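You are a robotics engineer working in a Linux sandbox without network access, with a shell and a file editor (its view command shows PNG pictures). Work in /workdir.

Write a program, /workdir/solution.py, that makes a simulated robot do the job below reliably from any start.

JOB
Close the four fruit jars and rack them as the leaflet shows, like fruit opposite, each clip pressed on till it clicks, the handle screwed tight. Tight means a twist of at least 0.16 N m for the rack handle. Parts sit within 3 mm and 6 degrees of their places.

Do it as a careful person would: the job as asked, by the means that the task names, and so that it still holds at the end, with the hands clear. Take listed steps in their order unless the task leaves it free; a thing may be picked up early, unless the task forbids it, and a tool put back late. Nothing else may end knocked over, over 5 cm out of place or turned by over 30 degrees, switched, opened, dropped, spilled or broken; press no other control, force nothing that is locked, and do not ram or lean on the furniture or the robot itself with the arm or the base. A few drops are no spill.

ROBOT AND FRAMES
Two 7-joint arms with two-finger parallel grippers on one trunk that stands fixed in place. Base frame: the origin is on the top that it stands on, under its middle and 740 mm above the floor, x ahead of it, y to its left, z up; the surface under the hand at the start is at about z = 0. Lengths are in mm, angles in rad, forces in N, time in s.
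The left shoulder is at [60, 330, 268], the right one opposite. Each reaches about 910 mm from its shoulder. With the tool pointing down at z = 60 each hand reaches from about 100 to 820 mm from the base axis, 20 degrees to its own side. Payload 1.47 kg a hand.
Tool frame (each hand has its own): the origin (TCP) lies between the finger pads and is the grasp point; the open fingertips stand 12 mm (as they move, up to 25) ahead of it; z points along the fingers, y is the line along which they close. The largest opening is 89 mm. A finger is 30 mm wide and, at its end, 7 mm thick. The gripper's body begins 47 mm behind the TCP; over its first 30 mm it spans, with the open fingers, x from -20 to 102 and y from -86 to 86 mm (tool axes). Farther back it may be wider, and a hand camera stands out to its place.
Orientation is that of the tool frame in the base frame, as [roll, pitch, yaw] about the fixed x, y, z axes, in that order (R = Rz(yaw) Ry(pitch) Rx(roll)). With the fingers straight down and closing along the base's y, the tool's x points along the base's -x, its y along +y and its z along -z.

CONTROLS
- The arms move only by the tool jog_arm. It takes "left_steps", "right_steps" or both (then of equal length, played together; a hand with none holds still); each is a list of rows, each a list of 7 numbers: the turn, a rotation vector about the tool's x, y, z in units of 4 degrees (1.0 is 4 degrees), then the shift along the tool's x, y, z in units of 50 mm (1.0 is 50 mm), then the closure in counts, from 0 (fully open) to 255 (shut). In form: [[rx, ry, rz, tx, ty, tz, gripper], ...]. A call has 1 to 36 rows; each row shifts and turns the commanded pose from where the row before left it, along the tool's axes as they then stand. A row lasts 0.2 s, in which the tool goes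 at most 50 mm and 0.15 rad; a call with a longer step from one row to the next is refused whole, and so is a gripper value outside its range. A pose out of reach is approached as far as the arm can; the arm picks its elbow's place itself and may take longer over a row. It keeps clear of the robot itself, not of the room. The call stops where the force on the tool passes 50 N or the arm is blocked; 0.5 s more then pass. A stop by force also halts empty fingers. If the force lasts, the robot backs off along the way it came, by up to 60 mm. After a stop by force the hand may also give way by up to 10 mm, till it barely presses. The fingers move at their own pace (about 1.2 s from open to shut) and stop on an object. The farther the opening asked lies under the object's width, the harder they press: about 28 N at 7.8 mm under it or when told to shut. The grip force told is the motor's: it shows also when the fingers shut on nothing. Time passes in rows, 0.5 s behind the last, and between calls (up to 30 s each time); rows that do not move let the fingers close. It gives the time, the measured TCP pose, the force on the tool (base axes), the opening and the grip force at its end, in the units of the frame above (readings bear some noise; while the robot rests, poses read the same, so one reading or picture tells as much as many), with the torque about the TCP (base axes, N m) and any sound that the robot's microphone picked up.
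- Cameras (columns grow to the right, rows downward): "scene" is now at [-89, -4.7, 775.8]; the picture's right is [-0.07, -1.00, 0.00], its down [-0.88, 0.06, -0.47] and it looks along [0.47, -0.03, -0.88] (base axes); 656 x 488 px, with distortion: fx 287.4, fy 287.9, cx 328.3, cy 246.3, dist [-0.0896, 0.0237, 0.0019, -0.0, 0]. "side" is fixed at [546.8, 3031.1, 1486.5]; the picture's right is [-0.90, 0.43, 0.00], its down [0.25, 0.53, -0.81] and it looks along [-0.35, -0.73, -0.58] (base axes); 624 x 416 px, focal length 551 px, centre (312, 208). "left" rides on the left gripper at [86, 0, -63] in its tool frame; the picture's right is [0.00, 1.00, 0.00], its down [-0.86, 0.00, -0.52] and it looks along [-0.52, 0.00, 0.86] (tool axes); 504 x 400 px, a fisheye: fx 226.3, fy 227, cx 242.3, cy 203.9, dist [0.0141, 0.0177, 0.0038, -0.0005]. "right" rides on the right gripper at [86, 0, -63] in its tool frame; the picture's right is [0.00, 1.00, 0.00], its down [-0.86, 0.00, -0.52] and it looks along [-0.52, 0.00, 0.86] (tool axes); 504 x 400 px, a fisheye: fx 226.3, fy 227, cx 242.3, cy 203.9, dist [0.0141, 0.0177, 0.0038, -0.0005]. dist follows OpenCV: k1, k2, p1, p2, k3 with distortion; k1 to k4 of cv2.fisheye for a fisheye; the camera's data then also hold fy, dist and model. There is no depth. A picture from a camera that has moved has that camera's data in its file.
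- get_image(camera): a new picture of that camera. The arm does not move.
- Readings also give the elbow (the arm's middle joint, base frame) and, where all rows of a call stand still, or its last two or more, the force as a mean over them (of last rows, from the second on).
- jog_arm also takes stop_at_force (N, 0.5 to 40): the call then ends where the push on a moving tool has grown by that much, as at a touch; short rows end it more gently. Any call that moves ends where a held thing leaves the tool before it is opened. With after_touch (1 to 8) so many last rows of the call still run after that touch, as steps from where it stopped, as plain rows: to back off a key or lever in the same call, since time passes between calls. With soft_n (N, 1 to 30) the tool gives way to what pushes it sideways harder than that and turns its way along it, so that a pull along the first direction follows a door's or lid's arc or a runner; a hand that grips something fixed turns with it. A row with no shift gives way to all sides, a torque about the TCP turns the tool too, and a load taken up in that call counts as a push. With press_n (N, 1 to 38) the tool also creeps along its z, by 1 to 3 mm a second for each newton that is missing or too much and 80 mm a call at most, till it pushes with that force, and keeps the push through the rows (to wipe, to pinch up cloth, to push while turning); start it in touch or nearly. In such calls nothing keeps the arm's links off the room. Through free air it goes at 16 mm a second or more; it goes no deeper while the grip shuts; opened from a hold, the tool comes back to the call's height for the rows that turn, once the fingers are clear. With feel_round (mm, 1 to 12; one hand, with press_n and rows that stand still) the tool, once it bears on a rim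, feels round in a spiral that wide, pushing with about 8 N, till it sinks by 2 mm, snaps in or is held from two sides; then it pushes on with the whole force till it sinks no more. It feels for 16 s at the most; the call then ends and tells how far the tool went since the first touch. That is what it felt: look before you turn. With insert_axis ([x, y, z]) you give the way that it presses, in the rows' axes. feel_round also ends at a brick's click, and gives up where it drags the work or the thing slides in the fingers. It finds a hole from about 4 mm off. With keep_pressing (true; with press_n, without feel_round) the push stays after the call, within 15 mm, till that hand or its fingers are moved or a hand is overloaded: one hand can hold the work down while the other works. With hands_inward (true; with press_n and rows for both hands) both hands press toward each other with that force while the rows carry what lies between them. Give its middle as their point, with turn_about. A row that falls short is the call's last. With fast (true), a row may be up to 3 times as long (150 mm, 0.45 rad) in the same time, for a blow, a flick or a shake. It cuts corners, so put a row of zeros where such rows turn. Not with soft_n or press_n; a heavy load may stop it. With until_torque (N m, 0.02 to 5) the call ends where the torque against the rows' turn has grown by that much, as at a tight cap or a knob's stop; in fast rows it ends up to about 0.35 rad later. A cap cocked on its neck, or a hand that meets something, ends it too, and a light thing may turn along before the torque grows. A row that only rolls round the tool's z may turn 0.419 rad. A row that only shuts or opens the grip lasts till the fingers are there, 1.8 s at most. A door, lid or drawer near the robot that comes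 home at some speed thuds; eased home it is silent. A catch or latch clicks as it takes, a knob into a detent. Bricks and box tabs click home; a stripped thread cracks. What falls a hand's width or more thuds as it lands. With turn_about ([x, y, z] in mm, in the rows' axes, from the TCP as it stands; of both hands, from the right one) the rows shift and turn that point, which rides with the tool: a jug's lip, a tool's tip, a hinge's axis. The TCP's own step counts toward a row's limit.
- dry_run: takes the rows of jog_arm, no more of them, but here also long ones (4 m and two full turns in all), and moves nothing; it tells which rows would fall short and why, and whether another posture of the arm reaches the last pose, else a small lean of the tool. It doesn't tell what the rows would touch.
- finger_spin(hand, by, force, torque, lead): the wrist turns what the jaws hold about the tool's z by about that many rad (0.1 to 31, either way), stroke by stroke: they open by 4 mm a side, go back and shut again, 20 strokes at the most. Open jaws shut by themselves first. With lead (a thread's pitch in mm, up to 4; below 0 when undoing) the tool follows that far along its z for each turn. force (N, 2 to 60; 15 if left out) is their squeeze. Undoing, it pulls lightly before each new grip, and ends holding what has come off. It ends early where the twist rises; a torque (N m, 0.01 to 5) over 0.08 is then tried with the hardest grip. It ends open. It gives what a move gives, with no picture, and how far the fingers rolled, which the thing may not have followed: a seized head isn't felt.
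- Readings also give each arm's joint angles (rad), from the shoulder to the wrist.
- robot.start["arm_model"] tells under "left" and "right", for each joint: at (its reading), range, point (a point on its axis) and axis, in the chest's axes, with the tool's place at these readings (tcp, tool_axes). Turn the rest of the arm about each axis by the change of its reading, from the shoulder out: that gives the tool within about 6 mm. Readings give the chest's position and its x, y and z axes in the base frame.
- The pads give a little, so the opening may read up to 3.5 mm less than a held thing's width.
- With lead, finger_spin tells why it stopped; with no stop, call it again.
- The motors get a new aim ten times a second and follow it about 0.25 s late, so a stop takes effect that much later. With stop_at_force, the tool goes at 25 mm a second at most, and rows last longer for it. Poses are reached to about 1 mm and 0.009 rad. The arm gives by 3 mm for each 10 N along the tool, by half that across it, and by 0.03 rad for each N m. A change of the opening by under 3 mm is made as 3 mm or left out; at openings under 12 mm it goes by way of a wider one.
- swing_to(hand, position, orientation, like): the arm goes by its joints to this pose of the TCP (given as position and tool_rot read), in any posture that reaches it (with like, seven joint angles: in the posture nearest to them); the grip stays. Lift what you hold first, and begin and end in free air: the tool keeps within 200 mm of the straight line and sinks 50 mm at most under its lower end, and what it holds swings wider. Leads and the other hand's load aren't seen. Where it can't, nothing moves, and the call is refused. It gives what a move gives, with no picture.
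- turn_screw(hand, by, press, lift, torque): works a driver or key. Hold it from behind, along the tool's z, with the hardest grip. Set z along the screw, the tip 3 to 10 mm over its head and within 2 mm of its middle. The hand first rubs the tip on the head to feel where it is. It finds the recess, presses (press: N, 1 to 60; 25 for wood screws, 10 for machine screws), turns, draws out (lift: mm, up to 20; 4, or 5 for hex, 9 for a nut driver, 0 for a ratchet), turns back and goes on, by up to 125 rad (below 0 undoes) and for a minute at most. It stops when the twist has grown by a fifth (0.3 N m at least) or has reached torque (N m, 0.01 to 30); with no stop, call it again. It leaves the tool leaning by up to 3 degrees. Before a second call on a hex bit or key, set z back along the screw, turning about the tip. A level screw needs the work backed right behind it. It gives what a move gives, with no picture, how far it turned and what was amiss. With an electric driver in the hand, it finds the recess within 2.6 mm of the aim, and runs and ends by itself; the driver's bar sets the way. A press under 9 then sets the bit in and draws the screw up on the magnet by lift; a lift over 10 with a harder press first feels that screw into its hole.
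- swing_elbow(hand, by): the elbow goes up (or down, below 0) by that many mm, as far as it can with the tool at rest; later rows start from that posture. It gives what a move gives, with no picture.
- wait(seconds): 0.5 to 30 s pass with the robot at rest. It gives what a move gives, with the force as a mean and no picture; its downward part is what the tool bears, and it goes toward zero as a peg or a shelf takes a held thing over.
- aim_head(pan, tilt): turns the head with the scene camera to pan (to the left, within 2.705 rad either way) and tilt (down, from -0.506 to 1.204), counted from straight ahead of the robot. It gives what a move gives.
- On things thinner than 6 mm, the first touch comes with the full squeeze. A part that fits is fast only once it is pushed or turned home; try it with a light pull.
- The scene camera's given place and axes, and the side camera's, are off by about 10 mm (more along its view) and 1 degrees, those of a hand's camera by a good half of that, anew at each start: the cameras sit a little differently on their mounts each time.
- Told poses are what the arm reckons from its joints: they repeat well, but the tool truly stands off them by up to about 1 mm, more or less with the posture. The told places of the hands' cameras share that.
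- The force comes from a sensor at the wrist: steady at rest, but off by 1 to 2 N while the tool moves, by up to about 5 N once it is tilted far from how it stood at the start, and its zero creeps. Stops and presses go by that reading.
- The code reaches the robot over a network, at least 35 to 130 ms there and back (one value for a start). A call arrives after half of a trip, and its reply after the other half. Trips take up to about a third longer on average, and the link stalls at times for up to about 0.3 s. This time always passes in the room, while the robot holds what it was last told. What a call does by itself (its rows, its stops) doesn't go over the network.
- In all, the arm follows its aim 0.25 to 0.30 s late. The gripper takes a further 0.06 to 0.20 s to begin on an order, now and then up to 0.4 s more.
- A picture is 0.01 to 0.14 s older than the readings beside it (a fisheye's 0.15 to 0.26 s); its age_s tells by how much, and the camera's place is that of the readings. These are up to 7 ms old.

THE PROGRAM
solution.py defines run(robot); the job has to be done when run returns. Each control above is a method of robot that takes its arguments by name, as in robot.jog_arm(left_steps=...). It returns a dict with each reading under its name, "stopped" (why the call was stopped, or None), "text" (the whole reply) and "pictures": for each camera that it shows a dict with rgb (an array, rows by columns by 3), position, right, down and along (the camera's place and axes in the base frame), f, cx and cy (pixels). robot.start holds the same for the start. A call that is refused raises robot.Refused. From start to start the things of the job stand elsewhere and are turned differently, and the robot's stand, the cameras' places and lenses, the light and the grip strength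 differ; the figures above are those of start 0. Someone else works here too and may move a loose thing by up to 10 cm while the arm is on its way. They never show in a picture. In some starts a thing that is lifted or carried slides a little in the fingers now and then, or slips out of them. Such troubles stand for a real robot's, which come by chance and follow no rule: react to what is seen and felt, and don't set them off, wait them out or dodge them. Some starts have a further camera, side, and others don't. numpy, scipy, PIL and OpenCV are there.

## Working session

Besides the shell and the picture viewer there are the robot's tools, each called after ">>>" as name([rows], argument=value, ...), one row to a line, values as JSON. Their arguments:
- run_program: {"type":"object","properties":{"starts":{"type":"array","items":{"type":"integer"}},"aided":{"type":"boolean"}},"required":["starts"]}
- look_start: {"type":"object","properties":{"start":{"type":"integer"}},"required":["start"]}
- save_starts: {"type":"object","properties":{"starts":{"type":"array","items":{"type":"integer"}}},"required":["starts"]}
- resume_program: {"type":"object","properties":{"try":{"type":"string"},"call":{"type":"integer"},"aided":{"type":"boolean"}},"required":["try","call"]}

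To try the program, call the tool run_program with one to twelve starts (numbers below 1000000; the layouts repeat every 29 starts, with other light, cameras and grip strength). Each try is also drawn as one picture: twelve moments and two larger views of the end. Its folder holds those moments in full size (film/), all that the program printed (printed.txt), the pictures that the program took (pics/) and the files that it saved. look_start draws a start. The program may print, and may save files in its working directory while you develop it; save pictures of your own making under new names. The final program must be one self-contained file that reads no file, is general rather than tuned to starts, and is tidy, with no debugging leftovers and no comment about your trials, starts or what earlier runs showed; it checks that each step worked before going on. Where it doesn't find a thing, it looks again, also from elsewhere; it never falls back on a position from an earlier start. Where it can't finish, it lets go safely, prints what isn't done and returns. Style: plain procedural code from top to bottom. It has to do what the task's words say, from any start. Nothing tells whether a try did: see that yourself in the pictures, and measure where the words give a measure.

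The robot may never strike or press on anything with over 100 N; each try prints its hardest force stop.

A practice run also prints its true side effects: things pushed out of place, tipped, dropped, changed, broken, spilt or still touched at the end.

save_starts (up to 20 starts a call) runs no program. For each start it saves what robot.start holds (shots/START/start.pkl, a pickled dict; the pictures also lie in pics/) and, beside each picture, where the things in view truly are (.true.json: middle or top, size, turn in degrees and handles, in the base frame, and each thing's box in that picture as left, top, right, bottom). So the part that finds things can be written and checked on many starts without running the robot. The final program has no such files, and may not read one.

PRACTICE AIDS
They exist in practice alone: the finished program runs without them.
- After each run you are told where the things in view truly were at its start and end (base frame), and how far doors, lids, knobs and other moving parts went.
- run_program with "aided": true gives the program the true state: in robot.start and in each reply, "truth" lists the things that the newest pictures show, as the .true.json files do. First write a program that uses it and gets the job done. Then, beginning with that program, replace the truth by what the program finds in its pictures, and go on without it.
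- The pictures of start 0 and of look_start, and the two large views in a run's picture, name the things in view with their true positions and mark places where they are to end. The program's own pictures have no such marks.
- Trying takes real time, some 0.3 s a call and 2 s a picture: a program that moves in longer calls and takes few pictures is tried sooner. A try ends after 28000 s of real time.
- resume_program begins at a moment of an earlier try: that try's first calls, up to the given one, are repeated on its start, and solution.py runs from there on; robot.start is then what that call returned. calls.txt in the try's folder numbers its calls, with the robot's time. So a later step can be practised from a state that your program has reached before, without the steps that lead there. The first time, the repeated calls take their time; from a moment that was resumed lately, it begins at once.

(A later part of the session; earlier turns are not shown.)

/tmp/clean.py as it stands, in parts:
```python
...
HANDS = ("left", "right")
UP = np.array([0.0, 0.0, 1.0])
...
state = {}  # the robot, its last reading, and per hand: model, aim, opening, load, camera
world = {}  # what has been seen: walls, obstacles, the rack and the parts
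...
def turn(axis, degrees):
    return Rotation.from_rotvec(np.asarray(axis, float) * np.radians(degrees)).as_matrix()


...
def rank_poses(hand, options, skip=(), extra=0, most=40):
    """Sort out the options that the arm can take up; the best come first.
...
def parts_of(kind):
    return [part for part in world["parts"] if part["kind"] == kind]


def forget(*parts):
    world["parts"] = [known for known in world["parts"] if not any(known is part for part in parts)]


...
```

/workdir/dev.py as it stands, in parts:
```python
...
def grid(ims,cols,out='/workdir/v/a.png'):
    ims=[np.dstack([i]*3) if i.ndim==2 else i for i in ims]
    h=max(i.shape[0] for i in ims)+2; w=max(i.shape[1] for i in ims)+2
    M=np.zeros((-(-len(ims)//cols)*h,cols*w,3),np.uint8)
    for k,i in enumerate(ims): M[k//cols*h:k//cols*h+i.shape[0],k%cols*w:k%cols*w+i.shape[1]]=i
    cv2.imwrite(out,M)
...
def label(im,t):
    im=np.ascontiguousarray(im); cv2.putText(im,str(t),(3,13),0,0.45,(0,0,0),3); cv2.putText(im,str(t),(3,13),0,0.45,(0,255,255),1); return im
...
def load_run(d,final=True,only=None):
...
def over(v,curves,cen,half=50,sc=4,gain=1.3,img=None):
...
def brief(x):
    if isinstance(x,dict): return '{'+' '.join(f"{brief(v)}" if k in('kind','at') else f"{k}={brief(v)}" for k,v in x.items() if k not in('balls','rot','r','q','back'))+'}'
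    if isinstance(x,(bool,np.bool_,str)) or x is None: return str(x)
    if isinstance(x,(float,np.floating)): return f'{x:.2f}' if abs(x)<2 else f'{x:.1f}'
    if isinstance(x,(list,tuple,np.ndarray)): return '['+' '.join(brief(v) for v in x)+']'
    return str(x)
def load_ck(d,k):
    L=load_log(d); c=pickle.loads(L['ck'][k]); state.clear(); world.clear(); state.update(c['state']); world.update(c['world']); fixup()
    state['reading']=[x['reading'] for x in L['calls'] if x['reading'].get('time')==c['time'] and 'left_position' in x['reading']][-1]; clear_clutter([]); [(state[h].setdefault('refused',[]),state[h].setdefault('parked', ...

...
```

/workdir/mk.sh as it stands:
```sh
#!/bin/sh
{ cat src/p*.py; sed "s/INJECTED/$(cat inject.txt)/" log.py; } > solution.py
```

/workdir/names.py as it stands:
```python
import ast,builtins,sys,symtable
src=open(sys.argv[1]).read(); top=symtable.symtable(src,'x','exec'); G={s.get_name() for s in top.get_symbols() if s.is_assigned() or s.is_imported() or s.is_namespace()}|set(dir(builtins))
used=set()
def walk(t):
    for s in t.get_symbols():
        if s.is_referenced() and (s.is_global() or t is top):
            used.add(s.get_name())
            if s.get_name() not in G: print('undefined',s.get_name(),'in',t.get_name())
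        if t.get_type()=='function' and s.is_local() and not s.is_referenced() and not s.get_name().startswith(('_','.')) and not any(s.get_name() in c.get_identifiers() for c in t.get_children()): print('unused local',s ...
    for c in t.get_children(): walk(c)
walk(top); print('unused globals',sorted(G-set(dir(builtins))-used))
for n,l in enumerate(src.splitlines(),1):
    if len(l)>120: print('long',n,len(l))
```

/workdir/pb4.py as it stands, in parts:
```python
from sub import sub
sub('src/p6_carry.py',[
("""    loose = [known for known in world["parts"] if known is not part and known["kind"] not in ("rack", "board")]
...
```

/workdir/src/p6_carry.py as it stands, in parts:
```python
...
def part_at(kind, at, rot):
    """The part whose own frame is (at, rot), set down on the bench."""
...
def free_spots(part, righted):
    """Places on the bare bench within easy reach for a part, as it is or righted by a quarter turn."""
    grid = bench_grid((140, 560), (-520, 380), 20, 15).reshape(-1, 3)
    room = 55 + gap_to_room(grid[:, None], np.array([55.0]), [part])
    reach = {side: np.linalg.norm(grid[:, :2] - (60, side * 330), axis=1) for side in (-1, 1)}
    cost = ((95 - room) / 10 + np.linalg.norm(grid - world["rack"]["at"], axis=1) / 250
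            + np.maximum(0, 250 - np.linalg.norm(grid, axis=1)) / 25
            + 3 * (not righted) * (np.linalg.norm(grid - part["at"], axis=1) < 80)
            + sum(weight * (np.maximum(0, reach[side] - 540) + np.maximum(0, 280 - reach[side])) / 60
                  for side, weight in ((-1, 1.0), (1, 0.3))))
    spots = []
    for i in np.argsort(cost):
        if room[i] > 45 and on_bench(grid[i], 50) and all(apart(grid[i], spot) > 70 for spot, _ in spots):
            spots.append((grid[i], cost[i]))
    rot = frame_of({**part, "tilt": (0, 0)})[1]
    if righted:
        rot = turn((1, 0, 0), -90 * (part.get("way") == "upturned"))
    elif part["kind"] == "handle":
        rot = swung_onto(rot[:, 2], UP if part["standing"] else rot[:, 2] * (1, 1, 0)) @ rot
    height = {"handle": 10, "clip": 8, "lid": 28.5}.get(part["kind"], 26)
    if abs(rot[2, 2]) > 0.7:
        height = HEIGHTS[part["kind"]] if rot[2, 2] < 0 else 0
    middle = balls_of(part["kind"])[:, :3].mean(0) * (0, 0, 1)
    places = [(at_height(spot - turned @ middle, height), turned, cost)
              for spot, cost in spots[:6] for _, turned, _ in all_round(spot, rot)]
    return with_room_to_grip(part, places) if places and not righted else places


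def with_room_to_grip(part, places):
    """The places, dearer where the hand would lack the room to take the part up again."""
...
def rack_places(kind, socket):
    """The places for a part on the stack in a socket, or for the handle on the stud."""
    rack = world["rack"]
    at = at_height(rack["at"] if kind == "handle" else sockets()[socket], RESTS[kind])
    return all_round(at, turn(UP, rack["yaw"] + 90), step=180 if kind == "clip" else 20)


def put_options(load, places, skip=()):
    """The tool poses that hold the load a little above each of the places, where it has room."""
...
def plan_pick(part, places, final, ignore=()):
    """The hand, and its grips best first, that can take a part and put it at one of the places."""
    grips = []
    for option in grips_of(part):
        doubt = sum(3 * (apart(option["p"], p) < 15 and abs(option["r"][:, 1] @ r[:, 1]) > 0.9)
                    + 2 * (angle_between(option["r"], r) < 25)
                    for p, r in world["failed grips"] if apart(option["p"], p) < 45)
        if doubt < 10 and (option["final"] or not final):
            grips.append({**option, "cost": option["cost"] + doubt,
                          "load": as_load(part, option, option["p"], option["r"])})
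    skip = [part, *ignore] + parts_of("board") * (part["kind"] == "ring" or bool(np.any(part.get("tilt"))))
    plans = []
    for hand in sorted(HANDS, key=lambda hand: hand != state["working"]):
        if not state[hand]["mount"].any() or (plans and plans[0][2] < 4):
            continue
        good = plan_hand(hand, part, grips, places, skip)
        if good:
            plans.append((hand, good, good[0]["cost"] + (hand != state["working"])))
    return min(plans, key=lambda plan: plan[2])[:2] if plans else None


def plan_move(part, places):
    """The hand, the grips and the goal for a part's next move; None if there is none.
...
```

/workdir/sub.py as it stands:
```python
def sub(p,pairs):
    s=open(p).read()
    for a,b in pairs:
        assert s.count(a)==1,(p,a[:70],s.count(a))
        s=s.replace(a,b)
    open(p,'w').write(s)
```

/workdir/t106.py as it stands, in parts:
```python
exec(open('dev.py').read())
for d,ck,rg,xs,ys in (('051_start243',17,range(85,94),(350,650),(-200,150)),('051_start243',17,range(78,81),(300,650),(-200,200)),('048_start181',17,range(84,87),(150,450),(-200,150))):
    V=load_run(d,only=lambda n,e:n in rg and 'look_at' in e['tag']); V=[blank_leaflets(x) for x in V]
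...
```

>>> resume_program(try="runs/051_start243", call=773, aided=true)

```text
start 243: the program ran to its end; ended at 2407 s after 720 calls; force stops 0; side effects: none; picture: runs/052_start243/film.png
truly, at the start (base frame, mm): preserving rack middle [418.0, -109.0, 15.0], turned -92.0 degrees; cherry jar middle [235.0, -23.0, 35.0], turned 0.0 degrees; rubber ring middle [296.0, -296.0, 18.0], turned -88.0 degrees; glass lid middle [242.0, 313.0, 7.0], turned 71.0 degrees; yellow plum jar middle [357.0, 61.0, 35.0], turned -96.0 degrees; rubber ring middle [299.0, -386.0, 18.0], turned -88.0 degrees; glass lid middle [454.0, 303.0, 7.0], turned -176.0 degrees; cherry jar middle [143.0, 233.0, 35.0], turned -32.0 degrees; rubber ring middle [385.0, -293.0, 18.0], turned -88.0 degrees; glass lid middle [460.0, 83.0, 7.0], turned 88.0 degrees; yellow plum jar middle [349.0, 187.0, 35.0], turned 154.0 degrees; rubber ring middle [389.0, -383.0, 18.0], turned -88.0 degrees; glass lid middle [433.0, 187.0, 7.0], turned -91.0 degrees; spring clip middle [499.0, -370.0, 8.0], turned -143.0 degrees; spring clip middle [205.0, -274.0, 8.0], turned -76.0 degrees; spring clip middle [478.0, -474.0, 8.0], turned -68.0 degrees
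truly, at the end (base frame, mm): preserving rack middle [419.0, -108.0, 15.0], turned -93.0 degrees; cherry jar middle [374.0, -150.0, 43.0], turned -51.0 degrees; rubber ring middle [376.0, -63.0, 70.0], turned -59.0 degrees; glass lid middle [466.0, -68.0, 78.0], turned 39.0 degrees; yellow plum jar middle [461.0, -155.0, 43.0], turned -68.0 degrees; rubber ring middle [461.0, -155.0, 70.0], turned -61.0 degrees; glass lid middle [376.0, -62.0, 78.0], turned 152.0 degrees; cherry jar middle [466.0, -67.0, 43.0], turned -69.0 degrees; rubber ring middle [466.0, -67.0, 70.0], turned -57.0 degrees; glass lid middle [461.0, -156.0, 78.0], turned 75.0 degrees; yellow plum jar middle [376.0, -63.0, 43.0], turned 161.0 degrees; rubber ring middle [373.0, -150.0, 70.0], turned -57.0 degrees; glass lid middle [373.0, -150.0, 78.0], turned -105.0 degrees; spring clip middle [376.0, -63.0, 79.0], turned 87.0 degrees; spring clip middle [466.0, -67.0, 79.0], turned -93.0 degrees; spring clip middle [374.0, -150.0, 79.0], turned 87.0 degrees
Starting a step over: no clip is to be seen.
Starting a step over: no clip is to be seen.
Starting a step over: no clip is to be seen.
Starting a step over: the clip isn't where it was.
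Starting a step over: the clip isn't where it was.
Starting a step over: the clip isn't between the fingers.
Starting a step over: the clip isn't between the fingers.
```

>>> resume_program(try="runs/048_start184", call=858, aided=true)

```text
start 184: the program ran to its end; ended at 1757 s after 303 calls; force stops 0; side effects: none; picture: runs/053_start184/film.png
truly, at the start (base frame, mm): preserving rack middle [389.0, -290.0, 15.0], turned -90.0 degrees; cherry jar middle [216.0, -314.0, 35.0], turned 105.0 degrees; rubber ring middle [309.0, -480.0, 18.0], turned -90.0 degrees; glass lid middle [355.0, 93.0, 7.0], turned 94.0 degrees; yellow plum jar middle [403.0, -117.0, 35.0], turned -88.0 degrees; rubber ring middle [309.0, -570.0, 18.0], turned -90.0 degrees; glass lid middle [465.0, 99.0, 7.0], turned -139.0 degrees; cherry jar middle [314.0, -115.0, 35.0], turned 152.0 degrees; rubber ring middle [399.0, -480.0, 18.0], turned -90.0 degrees; glass lid middle [483.0, -104.0, 7.0], turned 95.0 degrees; yellow plum jar middle [393.0, -22.0, 35.0], turned -172.0 degrees; rubber ring middle [399.0, -570.0, 18.0], turned -90.0 degrees; glass lid middle [164.0, -200.0, 7.0], turned -1.0 degrees; spring clip middle [589.0, -583.0, 8.0], turned -29.0 degrees; spring clip middle [189.0, -418.0, 8.0], turned -49.0 degrees; spring clip middle [511.0, -287.0, 8.0], turned -90.0 degrees
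truly, at the end (base frame, mm): preserving rack middle [389.0, -290.0, 15.0], turned -90.0 degrees; cherry jar middle [346.0, -334.0, 43.0], turned 135.0 degrees; rubber ring middle [345.0, -248.0, 70.0], turned -61.0 degrees; glass lid middle [344.0, -248.0, 78.0], turned 43.0 degrees; yellow plum jar middle [434.0, -335.0, 43.0], turned 23.0 degrees; rubber ring middle [434.0, -335.0, 70.0], turned -43.0 degrees; glass lid middle [433.0, -247.0, 78.0], turned -172.0 degrees; cherry jar middle [434.0, -247.0, 43.0], turned 145.0 degrees; rubber ring middle [433.0, -246.0, 70.0], turned -61.0 degrees; glass lid middle [346.0, -335.0, 78.0], turned 68.0 degrees; yellow plum jar middle [345.0, -247.0, 43.0], turned 97.0 degrees; rubber ring middle [346.0, -335.0, 70.0], turned -58.0 degrees; glass lid middle [434.0, -336.0, 78.0], turned 9.0 degrees; spring clip middle [434.0, -335.0, 79.0], turned 90.0 degrees; spring clip middle [345.0, -247.0, 79.0], turned 90.0 degrees; spring clip middle [434.0, -247.0, 79.0], turned 90.0 degrees
Starting a step over: the clip isn't where it was.
Starting a step over: the handle isn't where it was.
```

```bash
cd /workdir; cut -c1-220 runs/052_start243/trace.txt | head -70; cut -c1-220 runs/053_start184/trace.txt | head -30
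```

```text
== ck0 1126.2 advance [4, 4, 4, 3]
   ~ 1141.8 right [0.02, -0.05, -0.14, 2.23, -0.13, 1.18, 1.01] [-0.08, -0.06, -0.03, 2.24, -0.13, 1.17, 1.0]
   ~ 1143.2 right [0.2, -0.02, 0.0, 2.34, -0.18, 0.69, 0.86] [0.08, -0.02, 0.13, 2.34, -0.18, 0.7, 0.86]
1159 v9 note_clips [] [5.7s]
1200 v18 note_clips [] [23.7s]
   ~ 1225.7 right [0.83, 0.06, 0.01, 2.23, -0.22, 0.77, 1.16] [0.67, 0.06, 0.17, 2.23, -0.23, 0.77, 1.18]
   ~ 1231.5 right [1.04, -0.01, 0.0, 2.34, -0.14, 0.66, 0.62] [1.23, -0.01, -0.19, 2.34, -0.14, 0.66, 0.62]
   ~ 1268.3 left [0.15, -0.05, -0.11, 2.27, -0.22, 0.94, 1.74] [0.04, -0.05, 0.0, 2.27, -0.22, 0.94, 1.73]
1269 v27 note_clips [] [25.0s]
1269 RETRY no clip is to be seen
   ~ 1296.9 left [0.23, 0.04, -0.0, 2.21, -0.2, 0.95, 1.44] [0.12, 0.04, 0.1, 2.21, -0.21, 0.95, 1.43]
1314 v30 note_clips [] [10.3s]
1314 v30 search_near ([418.3 -109.7 0.0] []) [11.2s]
   ~ 1353.5 right [0.2, -0.02, 0.0, 2.34, -0.18, 0.69, 0.86] [0.05, -0.02, 0.15, 2.34, -0.17, 0.7, 0.85]
1370 v39 note_clips [] [5.6s]
   ~ 1391.9 right [0.03, -0.06, -0.15, 2.23, -0.13, 1.17, 1.01] [-0.12, -0.05, -0.0, 2.23, -0.12, 1.18, 1.0]
   ~ 1393.3 right [0.2, -0.02, 0.0, 2.34, -0.18, 0.69, 0.86] [0.05, -0.02, 0.15, 2.34, -0.17, 0.7, 0.86]
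1409 v48 note_clips [] [24.0s]
   ~ 1435.3 right [0.83, 0.06, 0.01, 2.23, -0.22, 0.77, 1.16] [0.68, 0.06, 0.17, 2.23, -0.23, 0.77, 1.17]
   ~ 1440.4 right [1.04, -0.01, 0.0, 2.34, -0.14, 0.66, 0.62] [1.25, -0.01, -0.21, 2.34, -0.14, 0.67, 0.62]
   ~ 1473.5 left [0.15, -0.05, -0.11, 2.27, -0.22, 0.94, 1.74] [0.04, -0.05, -0.0, 2.26, -0.22, 0.95, 1.74]
1475 v57 note_clips [] [21.1s]
1475 RETRY no clip is to be seen
   ~ 1499.0 left [0.23, 0.04, -0.01, 2.21, -0.2, 0.96, 1.44] [0.13, 0.04, 0.09, 2.21, -0.21, 0.96, 1.44]
1515 v60 note_clips [] [9.5s]
1515 v60 search_near ([418.3 -109.7 0.0] []) [10.3s]
   ~ 1553.2 right [0.02, -0.05, -0.13, 2.23, -0.13, 1.18, 1.01] [-0.08, -0.06, -0.03, 2.23, -0.13, 1.18, 1.0]
   ~ 1555.4 right [0.2, -0.02, 0.0, 2.34, -0.18, 0.69, 0.86] [0.08, -0.02, 0.13, 2.34, -0.18, 0.69, 0.86]
1571 v69 note_clips [] [4.9s]
   ~ 1594.0 right [0.2, -0.02, 0.0, 2.34, -0.18, 0.69, 0.86] [0.09, -0.02, 0.11, 2.35, -0.17, 0.69, 0.85]
1610 v78 note_clips [] [21.0s]
   ~ 1633.8 right [0.88, 0.06, -0.04, 2.23, -0.2, 0.78, 1.16] [0.74, 0.06, 0.09, 2.22, -0.21, 0.78, 1.16]
   ~ 1638.6 right [1.04, -0.01, 0.0, 2.34, -0.14, 0.66, 0.62] [1.24, -0.01, -0.2, 2.34, -0.15, 0.66, 0.63]
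   ~ 1675.3 left [0.15, -0.05, -0.11, 2.27, -0.22, 0.94, 1.74] [0.04, -0.05, 0.0, 2.26, -0.22, 0.95, 1.74]
1676 v87 note_clips [] [19.3s]
1676 RETRY no clip is to be seen
   ~ 1697.4 left [0.23, 0.04, -0.0, 2.21, -0.21, 0.96, 1.44] [0.13, 0.04, 0.1, 2.21, -0.22, 0.96, 1.45]
1714 v90 note_clips [{clip [515.6 -10.3 16.0] yaw: 144.19 way: upturned s0.23}] [7.6s]
1714 v90 search_near ([418.3 -109.7 0.0] [{clip [515.6 -10.3 16.0] yaw: 144.19 way: upturned s0.23}]) [8.3s]
== ck1 1714.5 advance [4, 4, 4, 3]
1714 v90 plan_pick (clip False (left {size: 16 opening: 28 cost: 12.06} tilt 45)) [2.8s]
1735 v91 see_again ({clip [515.6 -10.3 16.0] yaw: 144.19 way: upturned s0.23} -> {clip [524.0 0.6 16.0] yaw: 154.87 way: upturned s0.27}) [0.0s]
1745 v91 pick ({clip size: 16 opening: 28 [37.9 0.5 -2.2]} 15.8) [0.6s]
   ~ 1747.4 left [0.65, 0.2, 0.05, 2.43, 0.39, -0.17, -0.59] [0.69, 0.2, -0.03, 2.44, 0.2, -0.17, -0.42]
1758 v91 touch_down ([380.0 80.0 41.5] high 15.7) [0.0s]
1762 v91 plan_pick (clip True (left {size: 64.4 opening: 76 cost: 2.56 yaw: 234.26} tilt 30)) [0.3s]
1769 v92 see_again ({clip [379.5 79.8 0.0] yaw: 54.26 way: upturned} -> None) [0.0s]
1769 pick TROUBLE the clip isn't where it was
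1769 RETRY the clip isn't where it was
   ~ 1780.7 left [0.67, -0.09, -0.04, 2.35, 0.1, 0.93, -0.25] [0.57, -0.1, 0.06, 2.35, 0.12, 0.93, -0.26]
   ~ 1783.1 left [0.71, -0.06, -0.02, 2.3, -0.01, 0.99, 1.15] [0.53, -0.06, 0.16, 2.3, -0.0, 0.99, 1.15]
   ~ 1785.6 left [0.75, -0.02, 0.0, 2.25, -0.12, 1.05, 2.56] [0.52, -0.02, 0.23, 2.25, -0.12, 1.05, 2.56]
1786 v95 note_clips [{clip [389.6 93.2 0.0] yaw: 52.8 way: upturned s0.3}] [9.3s]
1786 v95 search_near ([379.5 79.8 0.0] [{clip [389.6 93.2 0.0] yaw: 52.8 way: upturned s0.3}]) [9.9s]
1786 v95 plan_pick (clip True None) [0.0s]
1786 v95 plan_pick (clip False (left {size: 16 opening: 28 cost: 6.07} tilt 0)) [1.5s]
   ~ 1800.4 left [0.62, -0.03, 0.0, 2.44, 0.0, 0.74, 1.54] [0.47, -0.03, 0.16, 2.44, 0.01, 0.74, 1.54]
1800 v96 see_again ({clip [389.6 93.2 0.0] yaw: 52.8 way: upturned s0.3} -> {clip [387.8 89.4 0.0] yaw: 54.0 way: upturned s0.6}) [0.0s]
1812 v96 pick ({clip size: 16 opening: 28 [-0.6 0.5 -12.3]} 15.8) [0.2s]
1820 v96 touch_down ([260.0 0.0 41.5] high 0.0) [0.0s]
1824 v96 plan_pick (clip True (left {size: 64.4 opening: 76 cost: 3.02 yaw: 202.95} tilt 22)) [0.4s]
1830 v97 see_again ({clip [260.0 -0.2 0.0] yaw: 22.95 way: upturned} -> None) [0.0s]
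1830 pick TROUBLE the clip isn't where it was
1830 RETRY the clip isn't where it was
   ~ 1842.0 left [0.92, -0.08, 0.0, 2.31, 0.11, 1.06, -2.63] [1.02, -0.08, -0.1, 2.31, 0.1, 1.06, -2.62]
1842 v100 note_clips [{clip [255.6 -1.9 0.0] yaw: 23.23 way: upturned s0.29}] [9.6s]
1842 v100 search_near ([260.0 -0.2 0.0] [{clip [255.6 -1.9 0.0] yaw: 23.23 way: upturned s0.29}]) [10.3s]
1842 v100 plan_pick (clip True None) [0.0s]
1842 v100 plan_pick (clip False (left {size: 16 opening: 28 cost: 6.03} tilt 0)) [1.5s]
1857 v101 see_again ({clip [255.6 -1.9 0.0] yaw: 23.23 way: upturned s0.29} -> {clip [264.4 3.0 0.0] yaw: 23.33 way: upturned s0.4}) [0.0s]
== ck0 1247.0 advance [4, 4, 4, 3]
1247 v0 plan_pick (clip True None) [0.1s]
1247 v0 plan_pick (clip False (left {size: 16 opening: 28 cost: 4.38} tilt 30)) [1.1s]
   ~ 1269.8 left [1.09, 0.09, -0.0, 1.64, 0.49, 1.09, 0.94] [0.97, 0.09, 0.13, 1.65, 0.48, 1.08, 0.95]
1272 v1 see_again ({clip [166.1 -297.1 0.0] yaw: 34.3 way: upturned s0.27} -> None) [0.0s]
1272 pick TROUBLE the clip isn't where it was
1272 RETRY the clip isn't where it was
1300 v4 note_clips [{clip [167.7 -298.5 0.0] yaw: 34.01 way: upturned s0.49}] [9.9s]
1300 v4 search_near ([166.1 -297.1 0.0] [{clip [167.7 -298.5 0.0] yaw: 34.01 way: upturned s0.49}]) [10.4s]
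1300 v4 plan_pick (clip True None) [0.1s]
1300 v4 plan_pick (clip False (right {size: 16 opening: 28 cost: 5.21} tilt 30)) [1.1s]
1315 v5 see_again ({clip [167.7 -298.5 0.0] yaw: 34.01 way: upturned s0.49} -> None) [0.0s]
1327 v5 pick ({clip size: 16 opening: 28 [-18.1 -0.7 -2.2]} 16.1) [0.3s]
   ~ 1330.3 right [0.68, 0.14, 0.0, 2.21, 0.05, 1.32, 0.06] [0.56, 0.14, 0.12, 2.21, 0.03, 1.32, 0.08]
1337 v5 touch_down ([300.0 -120.0 41.5] high 0.1) [0.0s]
1341 v5 plan_pick (clip True (right {size: 64.4 opening: 76 cost: 2.09 yaw: 34.09} tilt 30)) [0.5s]
   ~ 1343.0 right [0.9, 0.06, 0.02, 2.31, -0.23, 1.21, -0.31] [0.74, 0.06, 0.18, 2.31, -0.24, 1.22, -0.31]
1346 v6 see_again ({clip [300.2 -119.8 0.0] yaw: 34.09 way: upturned} -> {clip [302.6 -121.6 0.0] yaw: 35.01 way: upturned s0.46}) [0.1s]
1358 v6 pick ({clip size: 64.4 opening: 76 [-12.1 0.0 10.5]} 64.4) [0.2s]
   ~ 1360.6 right [1.22, -0.07, -0.14, 2.48, -0.54, 1.2, 0.61] [1.08, -0.07, 0.01, 2.48, -0.53, 1.2, 0.6]
   ~ 1362.9 right [1.36, -0.07, -0.35, 2.47, -0.57, 1.33, 1.92] [1.26, -0.06, -0.25, 2.47, -0.57, 1.32, 1.92]
1372 v6 touch_down ([288.5 -100.0 8.0] high 0.37) [0.0s]
1375 v6 plan_pick (clip True None) [0.4s]
1375 v6 plan_pick (clip False (right {size: 64.4 opening: 78 cost: 3.13} tilt 15)) [0.6s]
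1388 v7 see_again ({clip [302.1 -124.1 0.0] yaw: -149.92 way: lying} -> {clip [300.4 -121.6 0.0] yaw: -149.25 way: lying s0.62}) [0.0s]
1400 v7 pick ({clip size: 64.4 opening: 78 [15.9 0.5 21.0]} 64.4) [0.7s]
1409 v7 touch_down ([360.0 -68.5 8.0] high 0.4) [0.0s]
1413 v7 plan_pick (clip True (right {size: 64.4 opening: 78 cost: 2.38} tilt 30)) [0.6s]
1418 v8 see_again ({clip [385.2 -82.8 0.0] yaw: -120.16 way: lying} -> {clip [385.1 -83.6 0.0] yaw: -119.24 way: lying s0.6}) [0.0s]
1429 v8 pick ({clip size: 64.4 opening: 78 [-11.8 -0.0 27.9]} 64.4) [0.2s]
```

View /workdir/runs/052_start243/film.png

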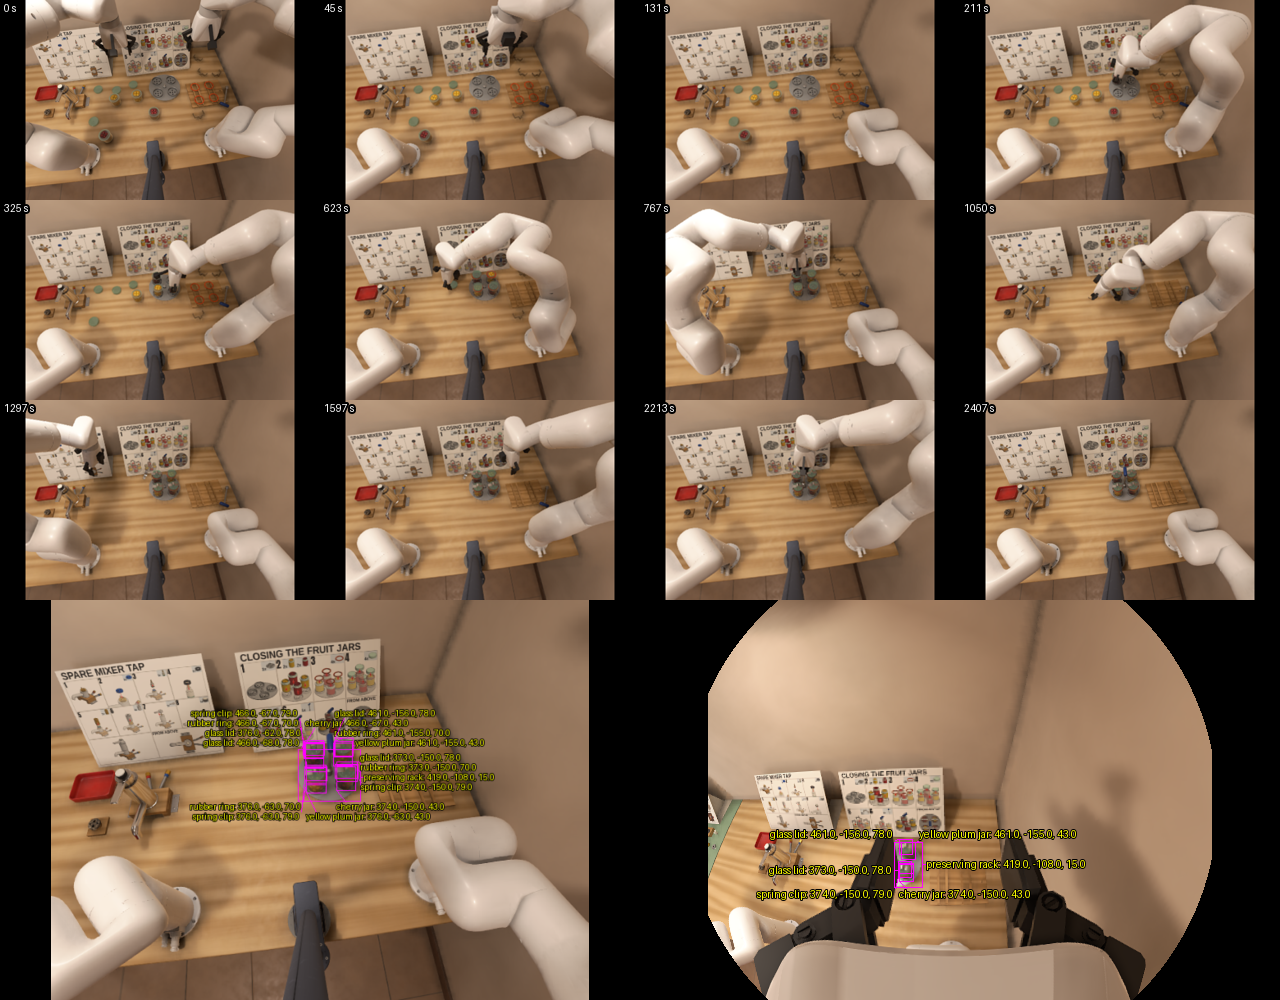

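```bash
cd /workdir && grep -v "~" runs/052_start243/trace.txt | cut -c1-200 | sed -n 42,72p; cat > t107.py <<'E'
exec(open('dev.py').read())
V=load_run('052_start243',only=lambda n,e:91<=n<=112)
ims=[]
for v in V:
    at=np.array((380,82,15.) if v['n']<=96 else (260,0,15.)) if v['n']>91 else np.array((520,0,20.))
    ims.append(label(over(v,[],at,50,2),f"v{v['n']} {v['tag'][-28:]}"))
grid(ims,8)
E
python t107.py
```

```text
1842 v100 plan_pick (clip True None) [0.0s]
1842 v100 plan_pick (clip False (left {size: 16 opening: 28 cost: 6.03} tilt 0)) [1.5s]
1857 v101 see_again ({clip [255.6 -1.9 0.0] yaw: 23.23 way: upturned s0.29} -> {clip [264.4 3.0 0.0] yaw: 23.33 way: upturned s0.4}) [0.0s]
1869 v101 pick ({clip size: 16 opening: 28 [-0.5 0.4 -12.2]} 15.8) [0.2s]
1879 v101 touch_down ([380.0 80.0 41.5] high 0.0) [0.1s]
1882 v101 plan_pick (clip True (left {size: 64.4 opening: 76 cost: 3.24 yaw: 23.33} tilt 30)) [0.5s]
1891 v102 see_again ({clip [380.0 80.1 0.0] yaw: 23.33 way: upturned} -> {clip [371.5 90.3 0.0] yaw: 24.24 way: upturned s0.25}) [0.0s]
1903 pick TROUBLE the clip isn't between the fingers
1903 RETRY the clip isn't between the fingers
1922 v105 note_clips [{clip [375.5 73.3 8.0] yaw: 23.71 way: upturned s0.32}] [10.1s]
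1922 v105 search_near ([371.5 90.3 0.0] [{clip [375.5 73.3 8.0] yaw: 23.71 way: upturned s0.32}]) [10.9s]
1922 v105 plan_pick (clip False (left {size: 64.4 opening: 76 cost: 2.17 yaw: 203.71} tilt 0)) [0.8s]
1936 v106 see_again ({clip [375.5 73.3 8.0] yaw: 23.71 way: upturned s0.32} -> {clip [380.7 82.3 8.0] yaw: 17.45 way: upturned s0.22}) [0.0s]
1948 pick TROUBLE the clip isn't between the fingers
1948 RETRY the clip isn't between the fingers
1968 v109 note_clips [{clip [411.1 84.5 0.0] yaw: 16.99 way: upturned s0.45}] [10.6s]
1968 v109 search_near ([380.7 82.3 8.0] [{clip [411.1 84.5 0.0] yaw: 16.99 way: upturned s0.45}]) [11.3s]
1968 v109 plan_pick (clip True (left {size: 64.4 opening: 76 cost: 4.67 yaw: 16.99} tilt 30)) [0.8s]
1983 v110 see_again ({clip [411.1 84.5 0.0] yaw: 16.99 way: upturned s0.45} -> {clip [412.3 84.5 0.0] yaw: 18.0 way: upturned s0.55}) [0.1s]
1996 v110 pick ({clip size: 64.4 opening: 76 [-12.8 -0.6 9.9]} 64.4) [0.3s]
2014 v110 touch_down ([271.5 20.0 8.0] high -0.33) [0.0s]
2018 v110 plan_pick (clip True (left {size: 64.4 opening: 78 cost: 2.46} tilt 30)) [0.6s]
2027 v111 see_again ({clip [257.5 -4.6 0.0] yaw: -209.92 way: lying} -> {clip [255.9 -4.4 0.0] yaw: -209.2 way: lying s0.59}) [0.0s]
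2039 v111 pick ({clip size: 64.4 opening: 78 [-12.3 -0.6 27.5]} 64.4) [0.5s]
2058 v111 touch_down ([300.0 60.0 0.0] high 1.06) [0.0s]
2062 v111 plan_pick (clip True (left {size: 14.8 opening: 28 cost: 1.61} tilt 0)) [0.1s]
2069 v112 see_again ({clip [299.8 58.6 0.0] yaw: 149.76 way: standing} -> {clip [298.6 58.6 0.0] yaw: 149.76 way: standing s0.54}) [0.0s]
2080 v112 pick ({clip size: 14.8 opening: 28 [0.0 0.0 54.0]} 14.8) [0.4s]
2086 v113 see_rack (True {rack [417.9 -109.3 0.0] yaw: -2.82}) [0.3s]
2095 v113 touch_down ([459.7 -155.7 59.4] high 1.16) [0.0s]
   ! 2105.0 traced/add_clip/press_home/shift/glide snap 
```

View /workdir/v/a.png

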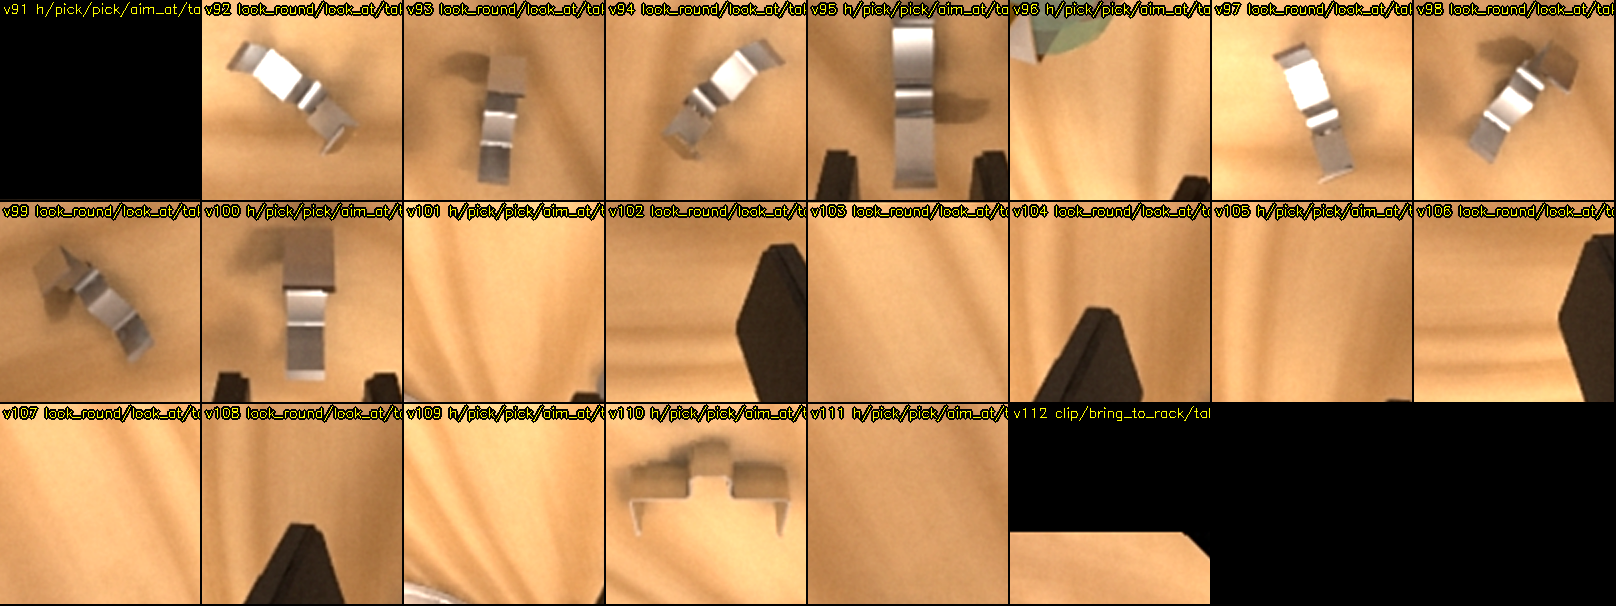

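```bash
cd /workdir && python - <<'E'
from sub import sub
sub('src/p6_carry.py',[
('''    return with_room_to_grip(part, places) if places and not righted else places
''','''    if righted or not places:
        return places
    if (part["kind"], part.get("way")) == ("clip", "upturned"):
        toppling = [(at - 8 * UP, rot @ turn((1, 0, 0), 50), cost) for at, rot, cost in places]
        return toppling + [(at, rot, cost + 5) for at, rot, cost in places]
    return with_room_to_grip(part, places)
'''),
('''    """Places on the bare bench within easy reach for a part, as it is or righted by a quarter turn."""
''','''    """Places on the bare bench within easy reach for a part, as it is or righted by a quarter turn.

    An upturned clip is best left leaning, so that it falls onto its side.
    """
''')])
E
cat > t108.py <<'E'
exec(open('dev.py').read())
for d,ck,clip in (('051_start243',17,dict(at=np.array([515.6,-10.3,16.]),yaw=144.,faint=True)),('051_start243',17,dict(at=np.array([389.,93,0.]),yaw=54.,faint=True)),('048_start181',17,dict(at=np.array([255.,-15,8.]),yaw=42.)),('048_start184',18,dict(at=np.array([167.7,-298.5,0.]),yaw=34.))):
    load_ck(d,ck); forget(*parts_of('clip')); world['failed grips']=[]
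    for h in HANDS: state[h]['load']=None
    part=dict(kind='clip',way='upturned',standing=False,**clip); world['parts'].append(part)
    t=time.time(); plan=plan_move(part,rack_places('clip',3))
    hand,grips,goal=plan; g=grips[0]
    puts=rank_poses(hand,put_options(g['load'],goal,[part]),[part])
    at,rot,_=goal[puts[0]['place']]
    print(d,hand,g['size'],brief(g['r'][:,2]),brief(g['cost']),'put',brief(at),brief(rot[:,2]),'tool',brief(puts[0]['p']),brief(puts[0]['r'][:,2]),brief(puts[0]['cost']),brief(part_at('clip',at,rot)),round(time.time()-t,1))
E
python t108.py; sh mk.sh
```

```text
051_start243 right 16 [0.57 -0.42 -0.71] 7.0 put [380.0 80.0 41.5] [0.00 0.00 -1.00] tool [369.8 103.0 21.3] [0.29 -0.65 -0.71] 7.1 {clip [380.0 80.0 0.00] yaw=114.0 standing=False way=upturned} 3.3
051_start243 right 16 [0.00 0.00 -1.00] 3.8 put [260.0 -0.00 33.5] [-0.45 -0.62 -0.64] tool [254.4 -7.7 33.5] [-0.45 -0.62 -0.64] 2.1 {clip [247.2 -17.7 0.00] yaw=-216.0 standing=False way=lying} 1.0
048_start181 right 64.4 [0.00 -0.00 -1.00] 5.4 put [360.0 40.0 33.5] [0.16 -0.75 -0.64] tool [360.2 39.1 51.4] [0.16 -0.75 -0.64] 2.1 {clip [364.5 18.6 0.00] yaw=-168.0 standing=False way=lying} 1.2
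048_start184 right 16 [-0.41 -0.28 -0.87] 6.0 put [300.0 -120.0 33.5] [-0.76 -0.05 -0.64] tool [290.3 -105.6 34.2] [-0.63 -0.55 -0.56] 2.4 {clip [278.2 -121.5 0.00] yaw=-266.0 standing=False way=lying} 1.5
```

>>> resume_program(try="runs/048_start184", call=858, aided=true)

```text
start 184: the program ran to its end; ended at 1687 s after 257 calls; force stops 0; side effects: none; picture: runs/054_start184/film.png
truly, at the start (base frame, mm): preserving rack middle [389.0, -290.0, 15.0], turned -90.0 degrees; cherry jar middle [216.0, -314.0, 35.0], turned 105.0 degrees; rubber ring middle [309.0, -480.0, 18.0], turned -90.0 degrees; glass lid middle [355.0, 93.0, 7.0], turned 94.0 degrees; yellow plum jar middle [403.0, -117.0, 35.0], turned -88.0 degrees; rubber ring middle [309.0, -570.0, 18.0], turned -90.0 degrees; glass lid middle [465.0, 99.0, 7.0], turned -139.0 degrees; cherry jar middle [314.0, -115.0, 35.0], turned 152.0 degrees; rubber ring middle [399.0, -480.0, 18.0], turned -90.0 degrees; glass lid middle [483.0, -104.0, 7.0], turned 95.0 degrees; yellow plum jar middle [393.0, -22.0, 35.0], turned -172.0 degrees; rubber ring middle [399.0, -570.0, 18.0], turned -90.0 degrees; glass lid middle [164.0, -200.0, 7.0], turned -1.0 degrees; spring clip middle [589.0, -583.0, 8.0], turned -29.0 degrees; spring clip middle [189.0, -418.0, 8.0], turned -49.0 degrees; spring clip middle [511.0, -287.0, 8.0], turned -90.0 degrees
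truly, at the end (base frame, mm): preserving rack middle [389.0, -290.0, 15.0], turned -90.0 degrees; cherry jar middle [346.0, -335.0, 43.0], turned 135.0 degrees; rubber ring middle [345.0, -248.0, 70.0], turned -61.0 degrees; glass lid middle [344.0, -248.0, 78.0], turned 43.0 degrees; yellow plum jar middle [434.0, -335.0, 43.0], turned 23.0 degrees; rubber ring middle [433.0, -335.0, 70.0], turned -43.0 degrees; glass lid middle [433.0, -247.0, 78.0], turned -172.0 degrees; cherry jar middle [434.0, -247.0, 43.0], turned 145.0 degrees; rubber ring middle [433.0, -246.0, 70.0], turned -61.0 degrees; glass lid middle [345.0, -335.0, 78.0], turned 68.0 degrees; yellow plum jar middle [345.0, -247.0, 43.0], turned 97.0 degrees; rubber ring middle [346.0, -335.0, 70.0], turned -58.0 degrees; glass lid middle [434.0, -336.0, 78.0], turned 9.0 degrees; spring clip middle [434.0, -335.0, 79.0], turned 91.0 degrees; spring clip middle [345.0, -247.0, 79.0], turned 90.0 degrees; spring clip middle [434.0, -247.0, 79.0], turned 90.0 degrees
Starting a step over: the clip isn't where it was.
Starting a step over: the handle isn't where it was.
```

```bash
cd /workdir; grep -v "~" runs/054_start184/trace.txt | cut -c1-200 | sed -n 1,34p
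```

```text
== ck0 1247.0 advance [4, 4, 4, 3]
1247 v0 plan_pick (clip True None) [0.1s]
1247 v0 plan_pick (clip False (right {size: 16 opening: 28 cost: 5.88} tilt 30)) [1.1s]
1259 v1 see_again ({clip [166.1 -297.1 0.0] yaw: 34.3 way: upturned s0.27} -> None) [0.0s]
1259 pick TROUBLE the clip isn't where it was
1259 RETRY the clip isn't where it was
1272 v4 note_clips [{clip [167.6 -298.5 0.0] yaw: 34.49 way: upturned s0.49}] [8.5s]
1272 v4 search_near ([166.1 -297.1 0.0] [{clip [167.6 -298.5 0.0] yaw: 34.49 way: upturned s0.49}]) [9.1s]
1272 v4 plan_pick (clip True None) [0.1s]
1272 v4 plan_pick (clip False (right {size: 16 opening: 28 cost: 5.53} tilt 30)) [1.1s]
1287 v5 see_again ({clip [167.6 -298.5 0.0] yaw: 34.49 way: upturned s0.49} -> None) [0.0s]
1298 v5 pick ({clip size: 16 opening: 28 [-18.8 0.3 -2.7]} 16.1) [0.2s]
1310 v5 touch_down ([300.0 -120.0 33.5] high 3.94) [0.0s]
1315 v5 plan_pick (clip True (left {size: 64.4 opening: 78 cost: 2.54} tilt 30)) [1.1s]
1334 v6 see_again ({clip [278.2 -122.1 0.0] yaw: -265.33 way: lying} -> {clip [281.7 -117.3 0.0] yaw: -254.84 way: lying s0.43}) [0.0s]
1346 v6 pick ({clip size: 64.4 opening: 78 [-12.0 -0.3 28.5]} 64.4) [0.3s]
1362 v6 touch_down ([440.0 -40.0 0.0] high 2.42) [0.0s]
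1366 v6 plan_pick (clip True (right {size: 14.8 opening: 28 cost: 1.4} tilt 0)) [0.1s]
1383 v7 see_again ({clip [440.0 -39.8 0.0] yaw: -60.09 way: standing} -> {clip [439.5 -40.7 0.0] yaw: -59.61 way: standing s0.48}) [0.0s]
1395 v7 pick ({clip size: 14.8 opening: 28 [0.0 0.0 54.0]} 15.2) [0.3s]
1398 v8 see_rack (True {rack [388.0 -290.6 0.0] yaw: 0.56}) [0.3s]
1407 v8 touch_down ([432.7 -335.4 59.4] high 1.26) [0.0s]
   ! 1412.3 traced/add_clip/press_home/shift/glide snap 
1413 v8 press_home (17.5 [432.2 -334.5 113.3]) [0.1s]
== ck1 1416.9 advance [4, 4, 4, 4]
1417 v8 plan_pick (handle True (right {size: 10 opening: 22 cost: 3.19} tilt 21)) [0.7s]
1424 v9 see_again ({handle [503.6 -691.4 11.2] s0.61} -> None) [0.0s]
1424 pick TROUBLE the handle isn't where it was
1424 RETRY the handle isn't where it was
1443 v12 search_near ([503.6 -691.4 11.2] [{handle [499.9 -693.9 11.0] s0.76}]) [1.7s]
1443 v12 plan_pick (handle True (right {size: 10 opening: 22 cost: 3.18} tilt 22)) [0.6s]
1450 v13 see_again ({handle [499.9 -693.9 11.0] s0.76} -> {handle [499.9 -693.9 11.0] s0.76}) [0.0s]
1464 v13 pick ({handle size: 10 opening: 22 [86.7 0.4 46.4]} 9.9) [0.2s]
1485 v13 touch_down ([300.0 -120.0 0.0] high 0.84) [0.0s]
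```

```bash
cd /workdir && cat src/p*.py > solution.py && python names.py solution.py | grep -v "^unused local"; python -c "import solution"; grep -n "open(\|pickle\|truth" solution.py; wc -l solution.py; rm -rf src_055; cp -r src src_055; cp solution.py sol_055.py
```

```text
unused globals ['run']
2592 solution.py
```

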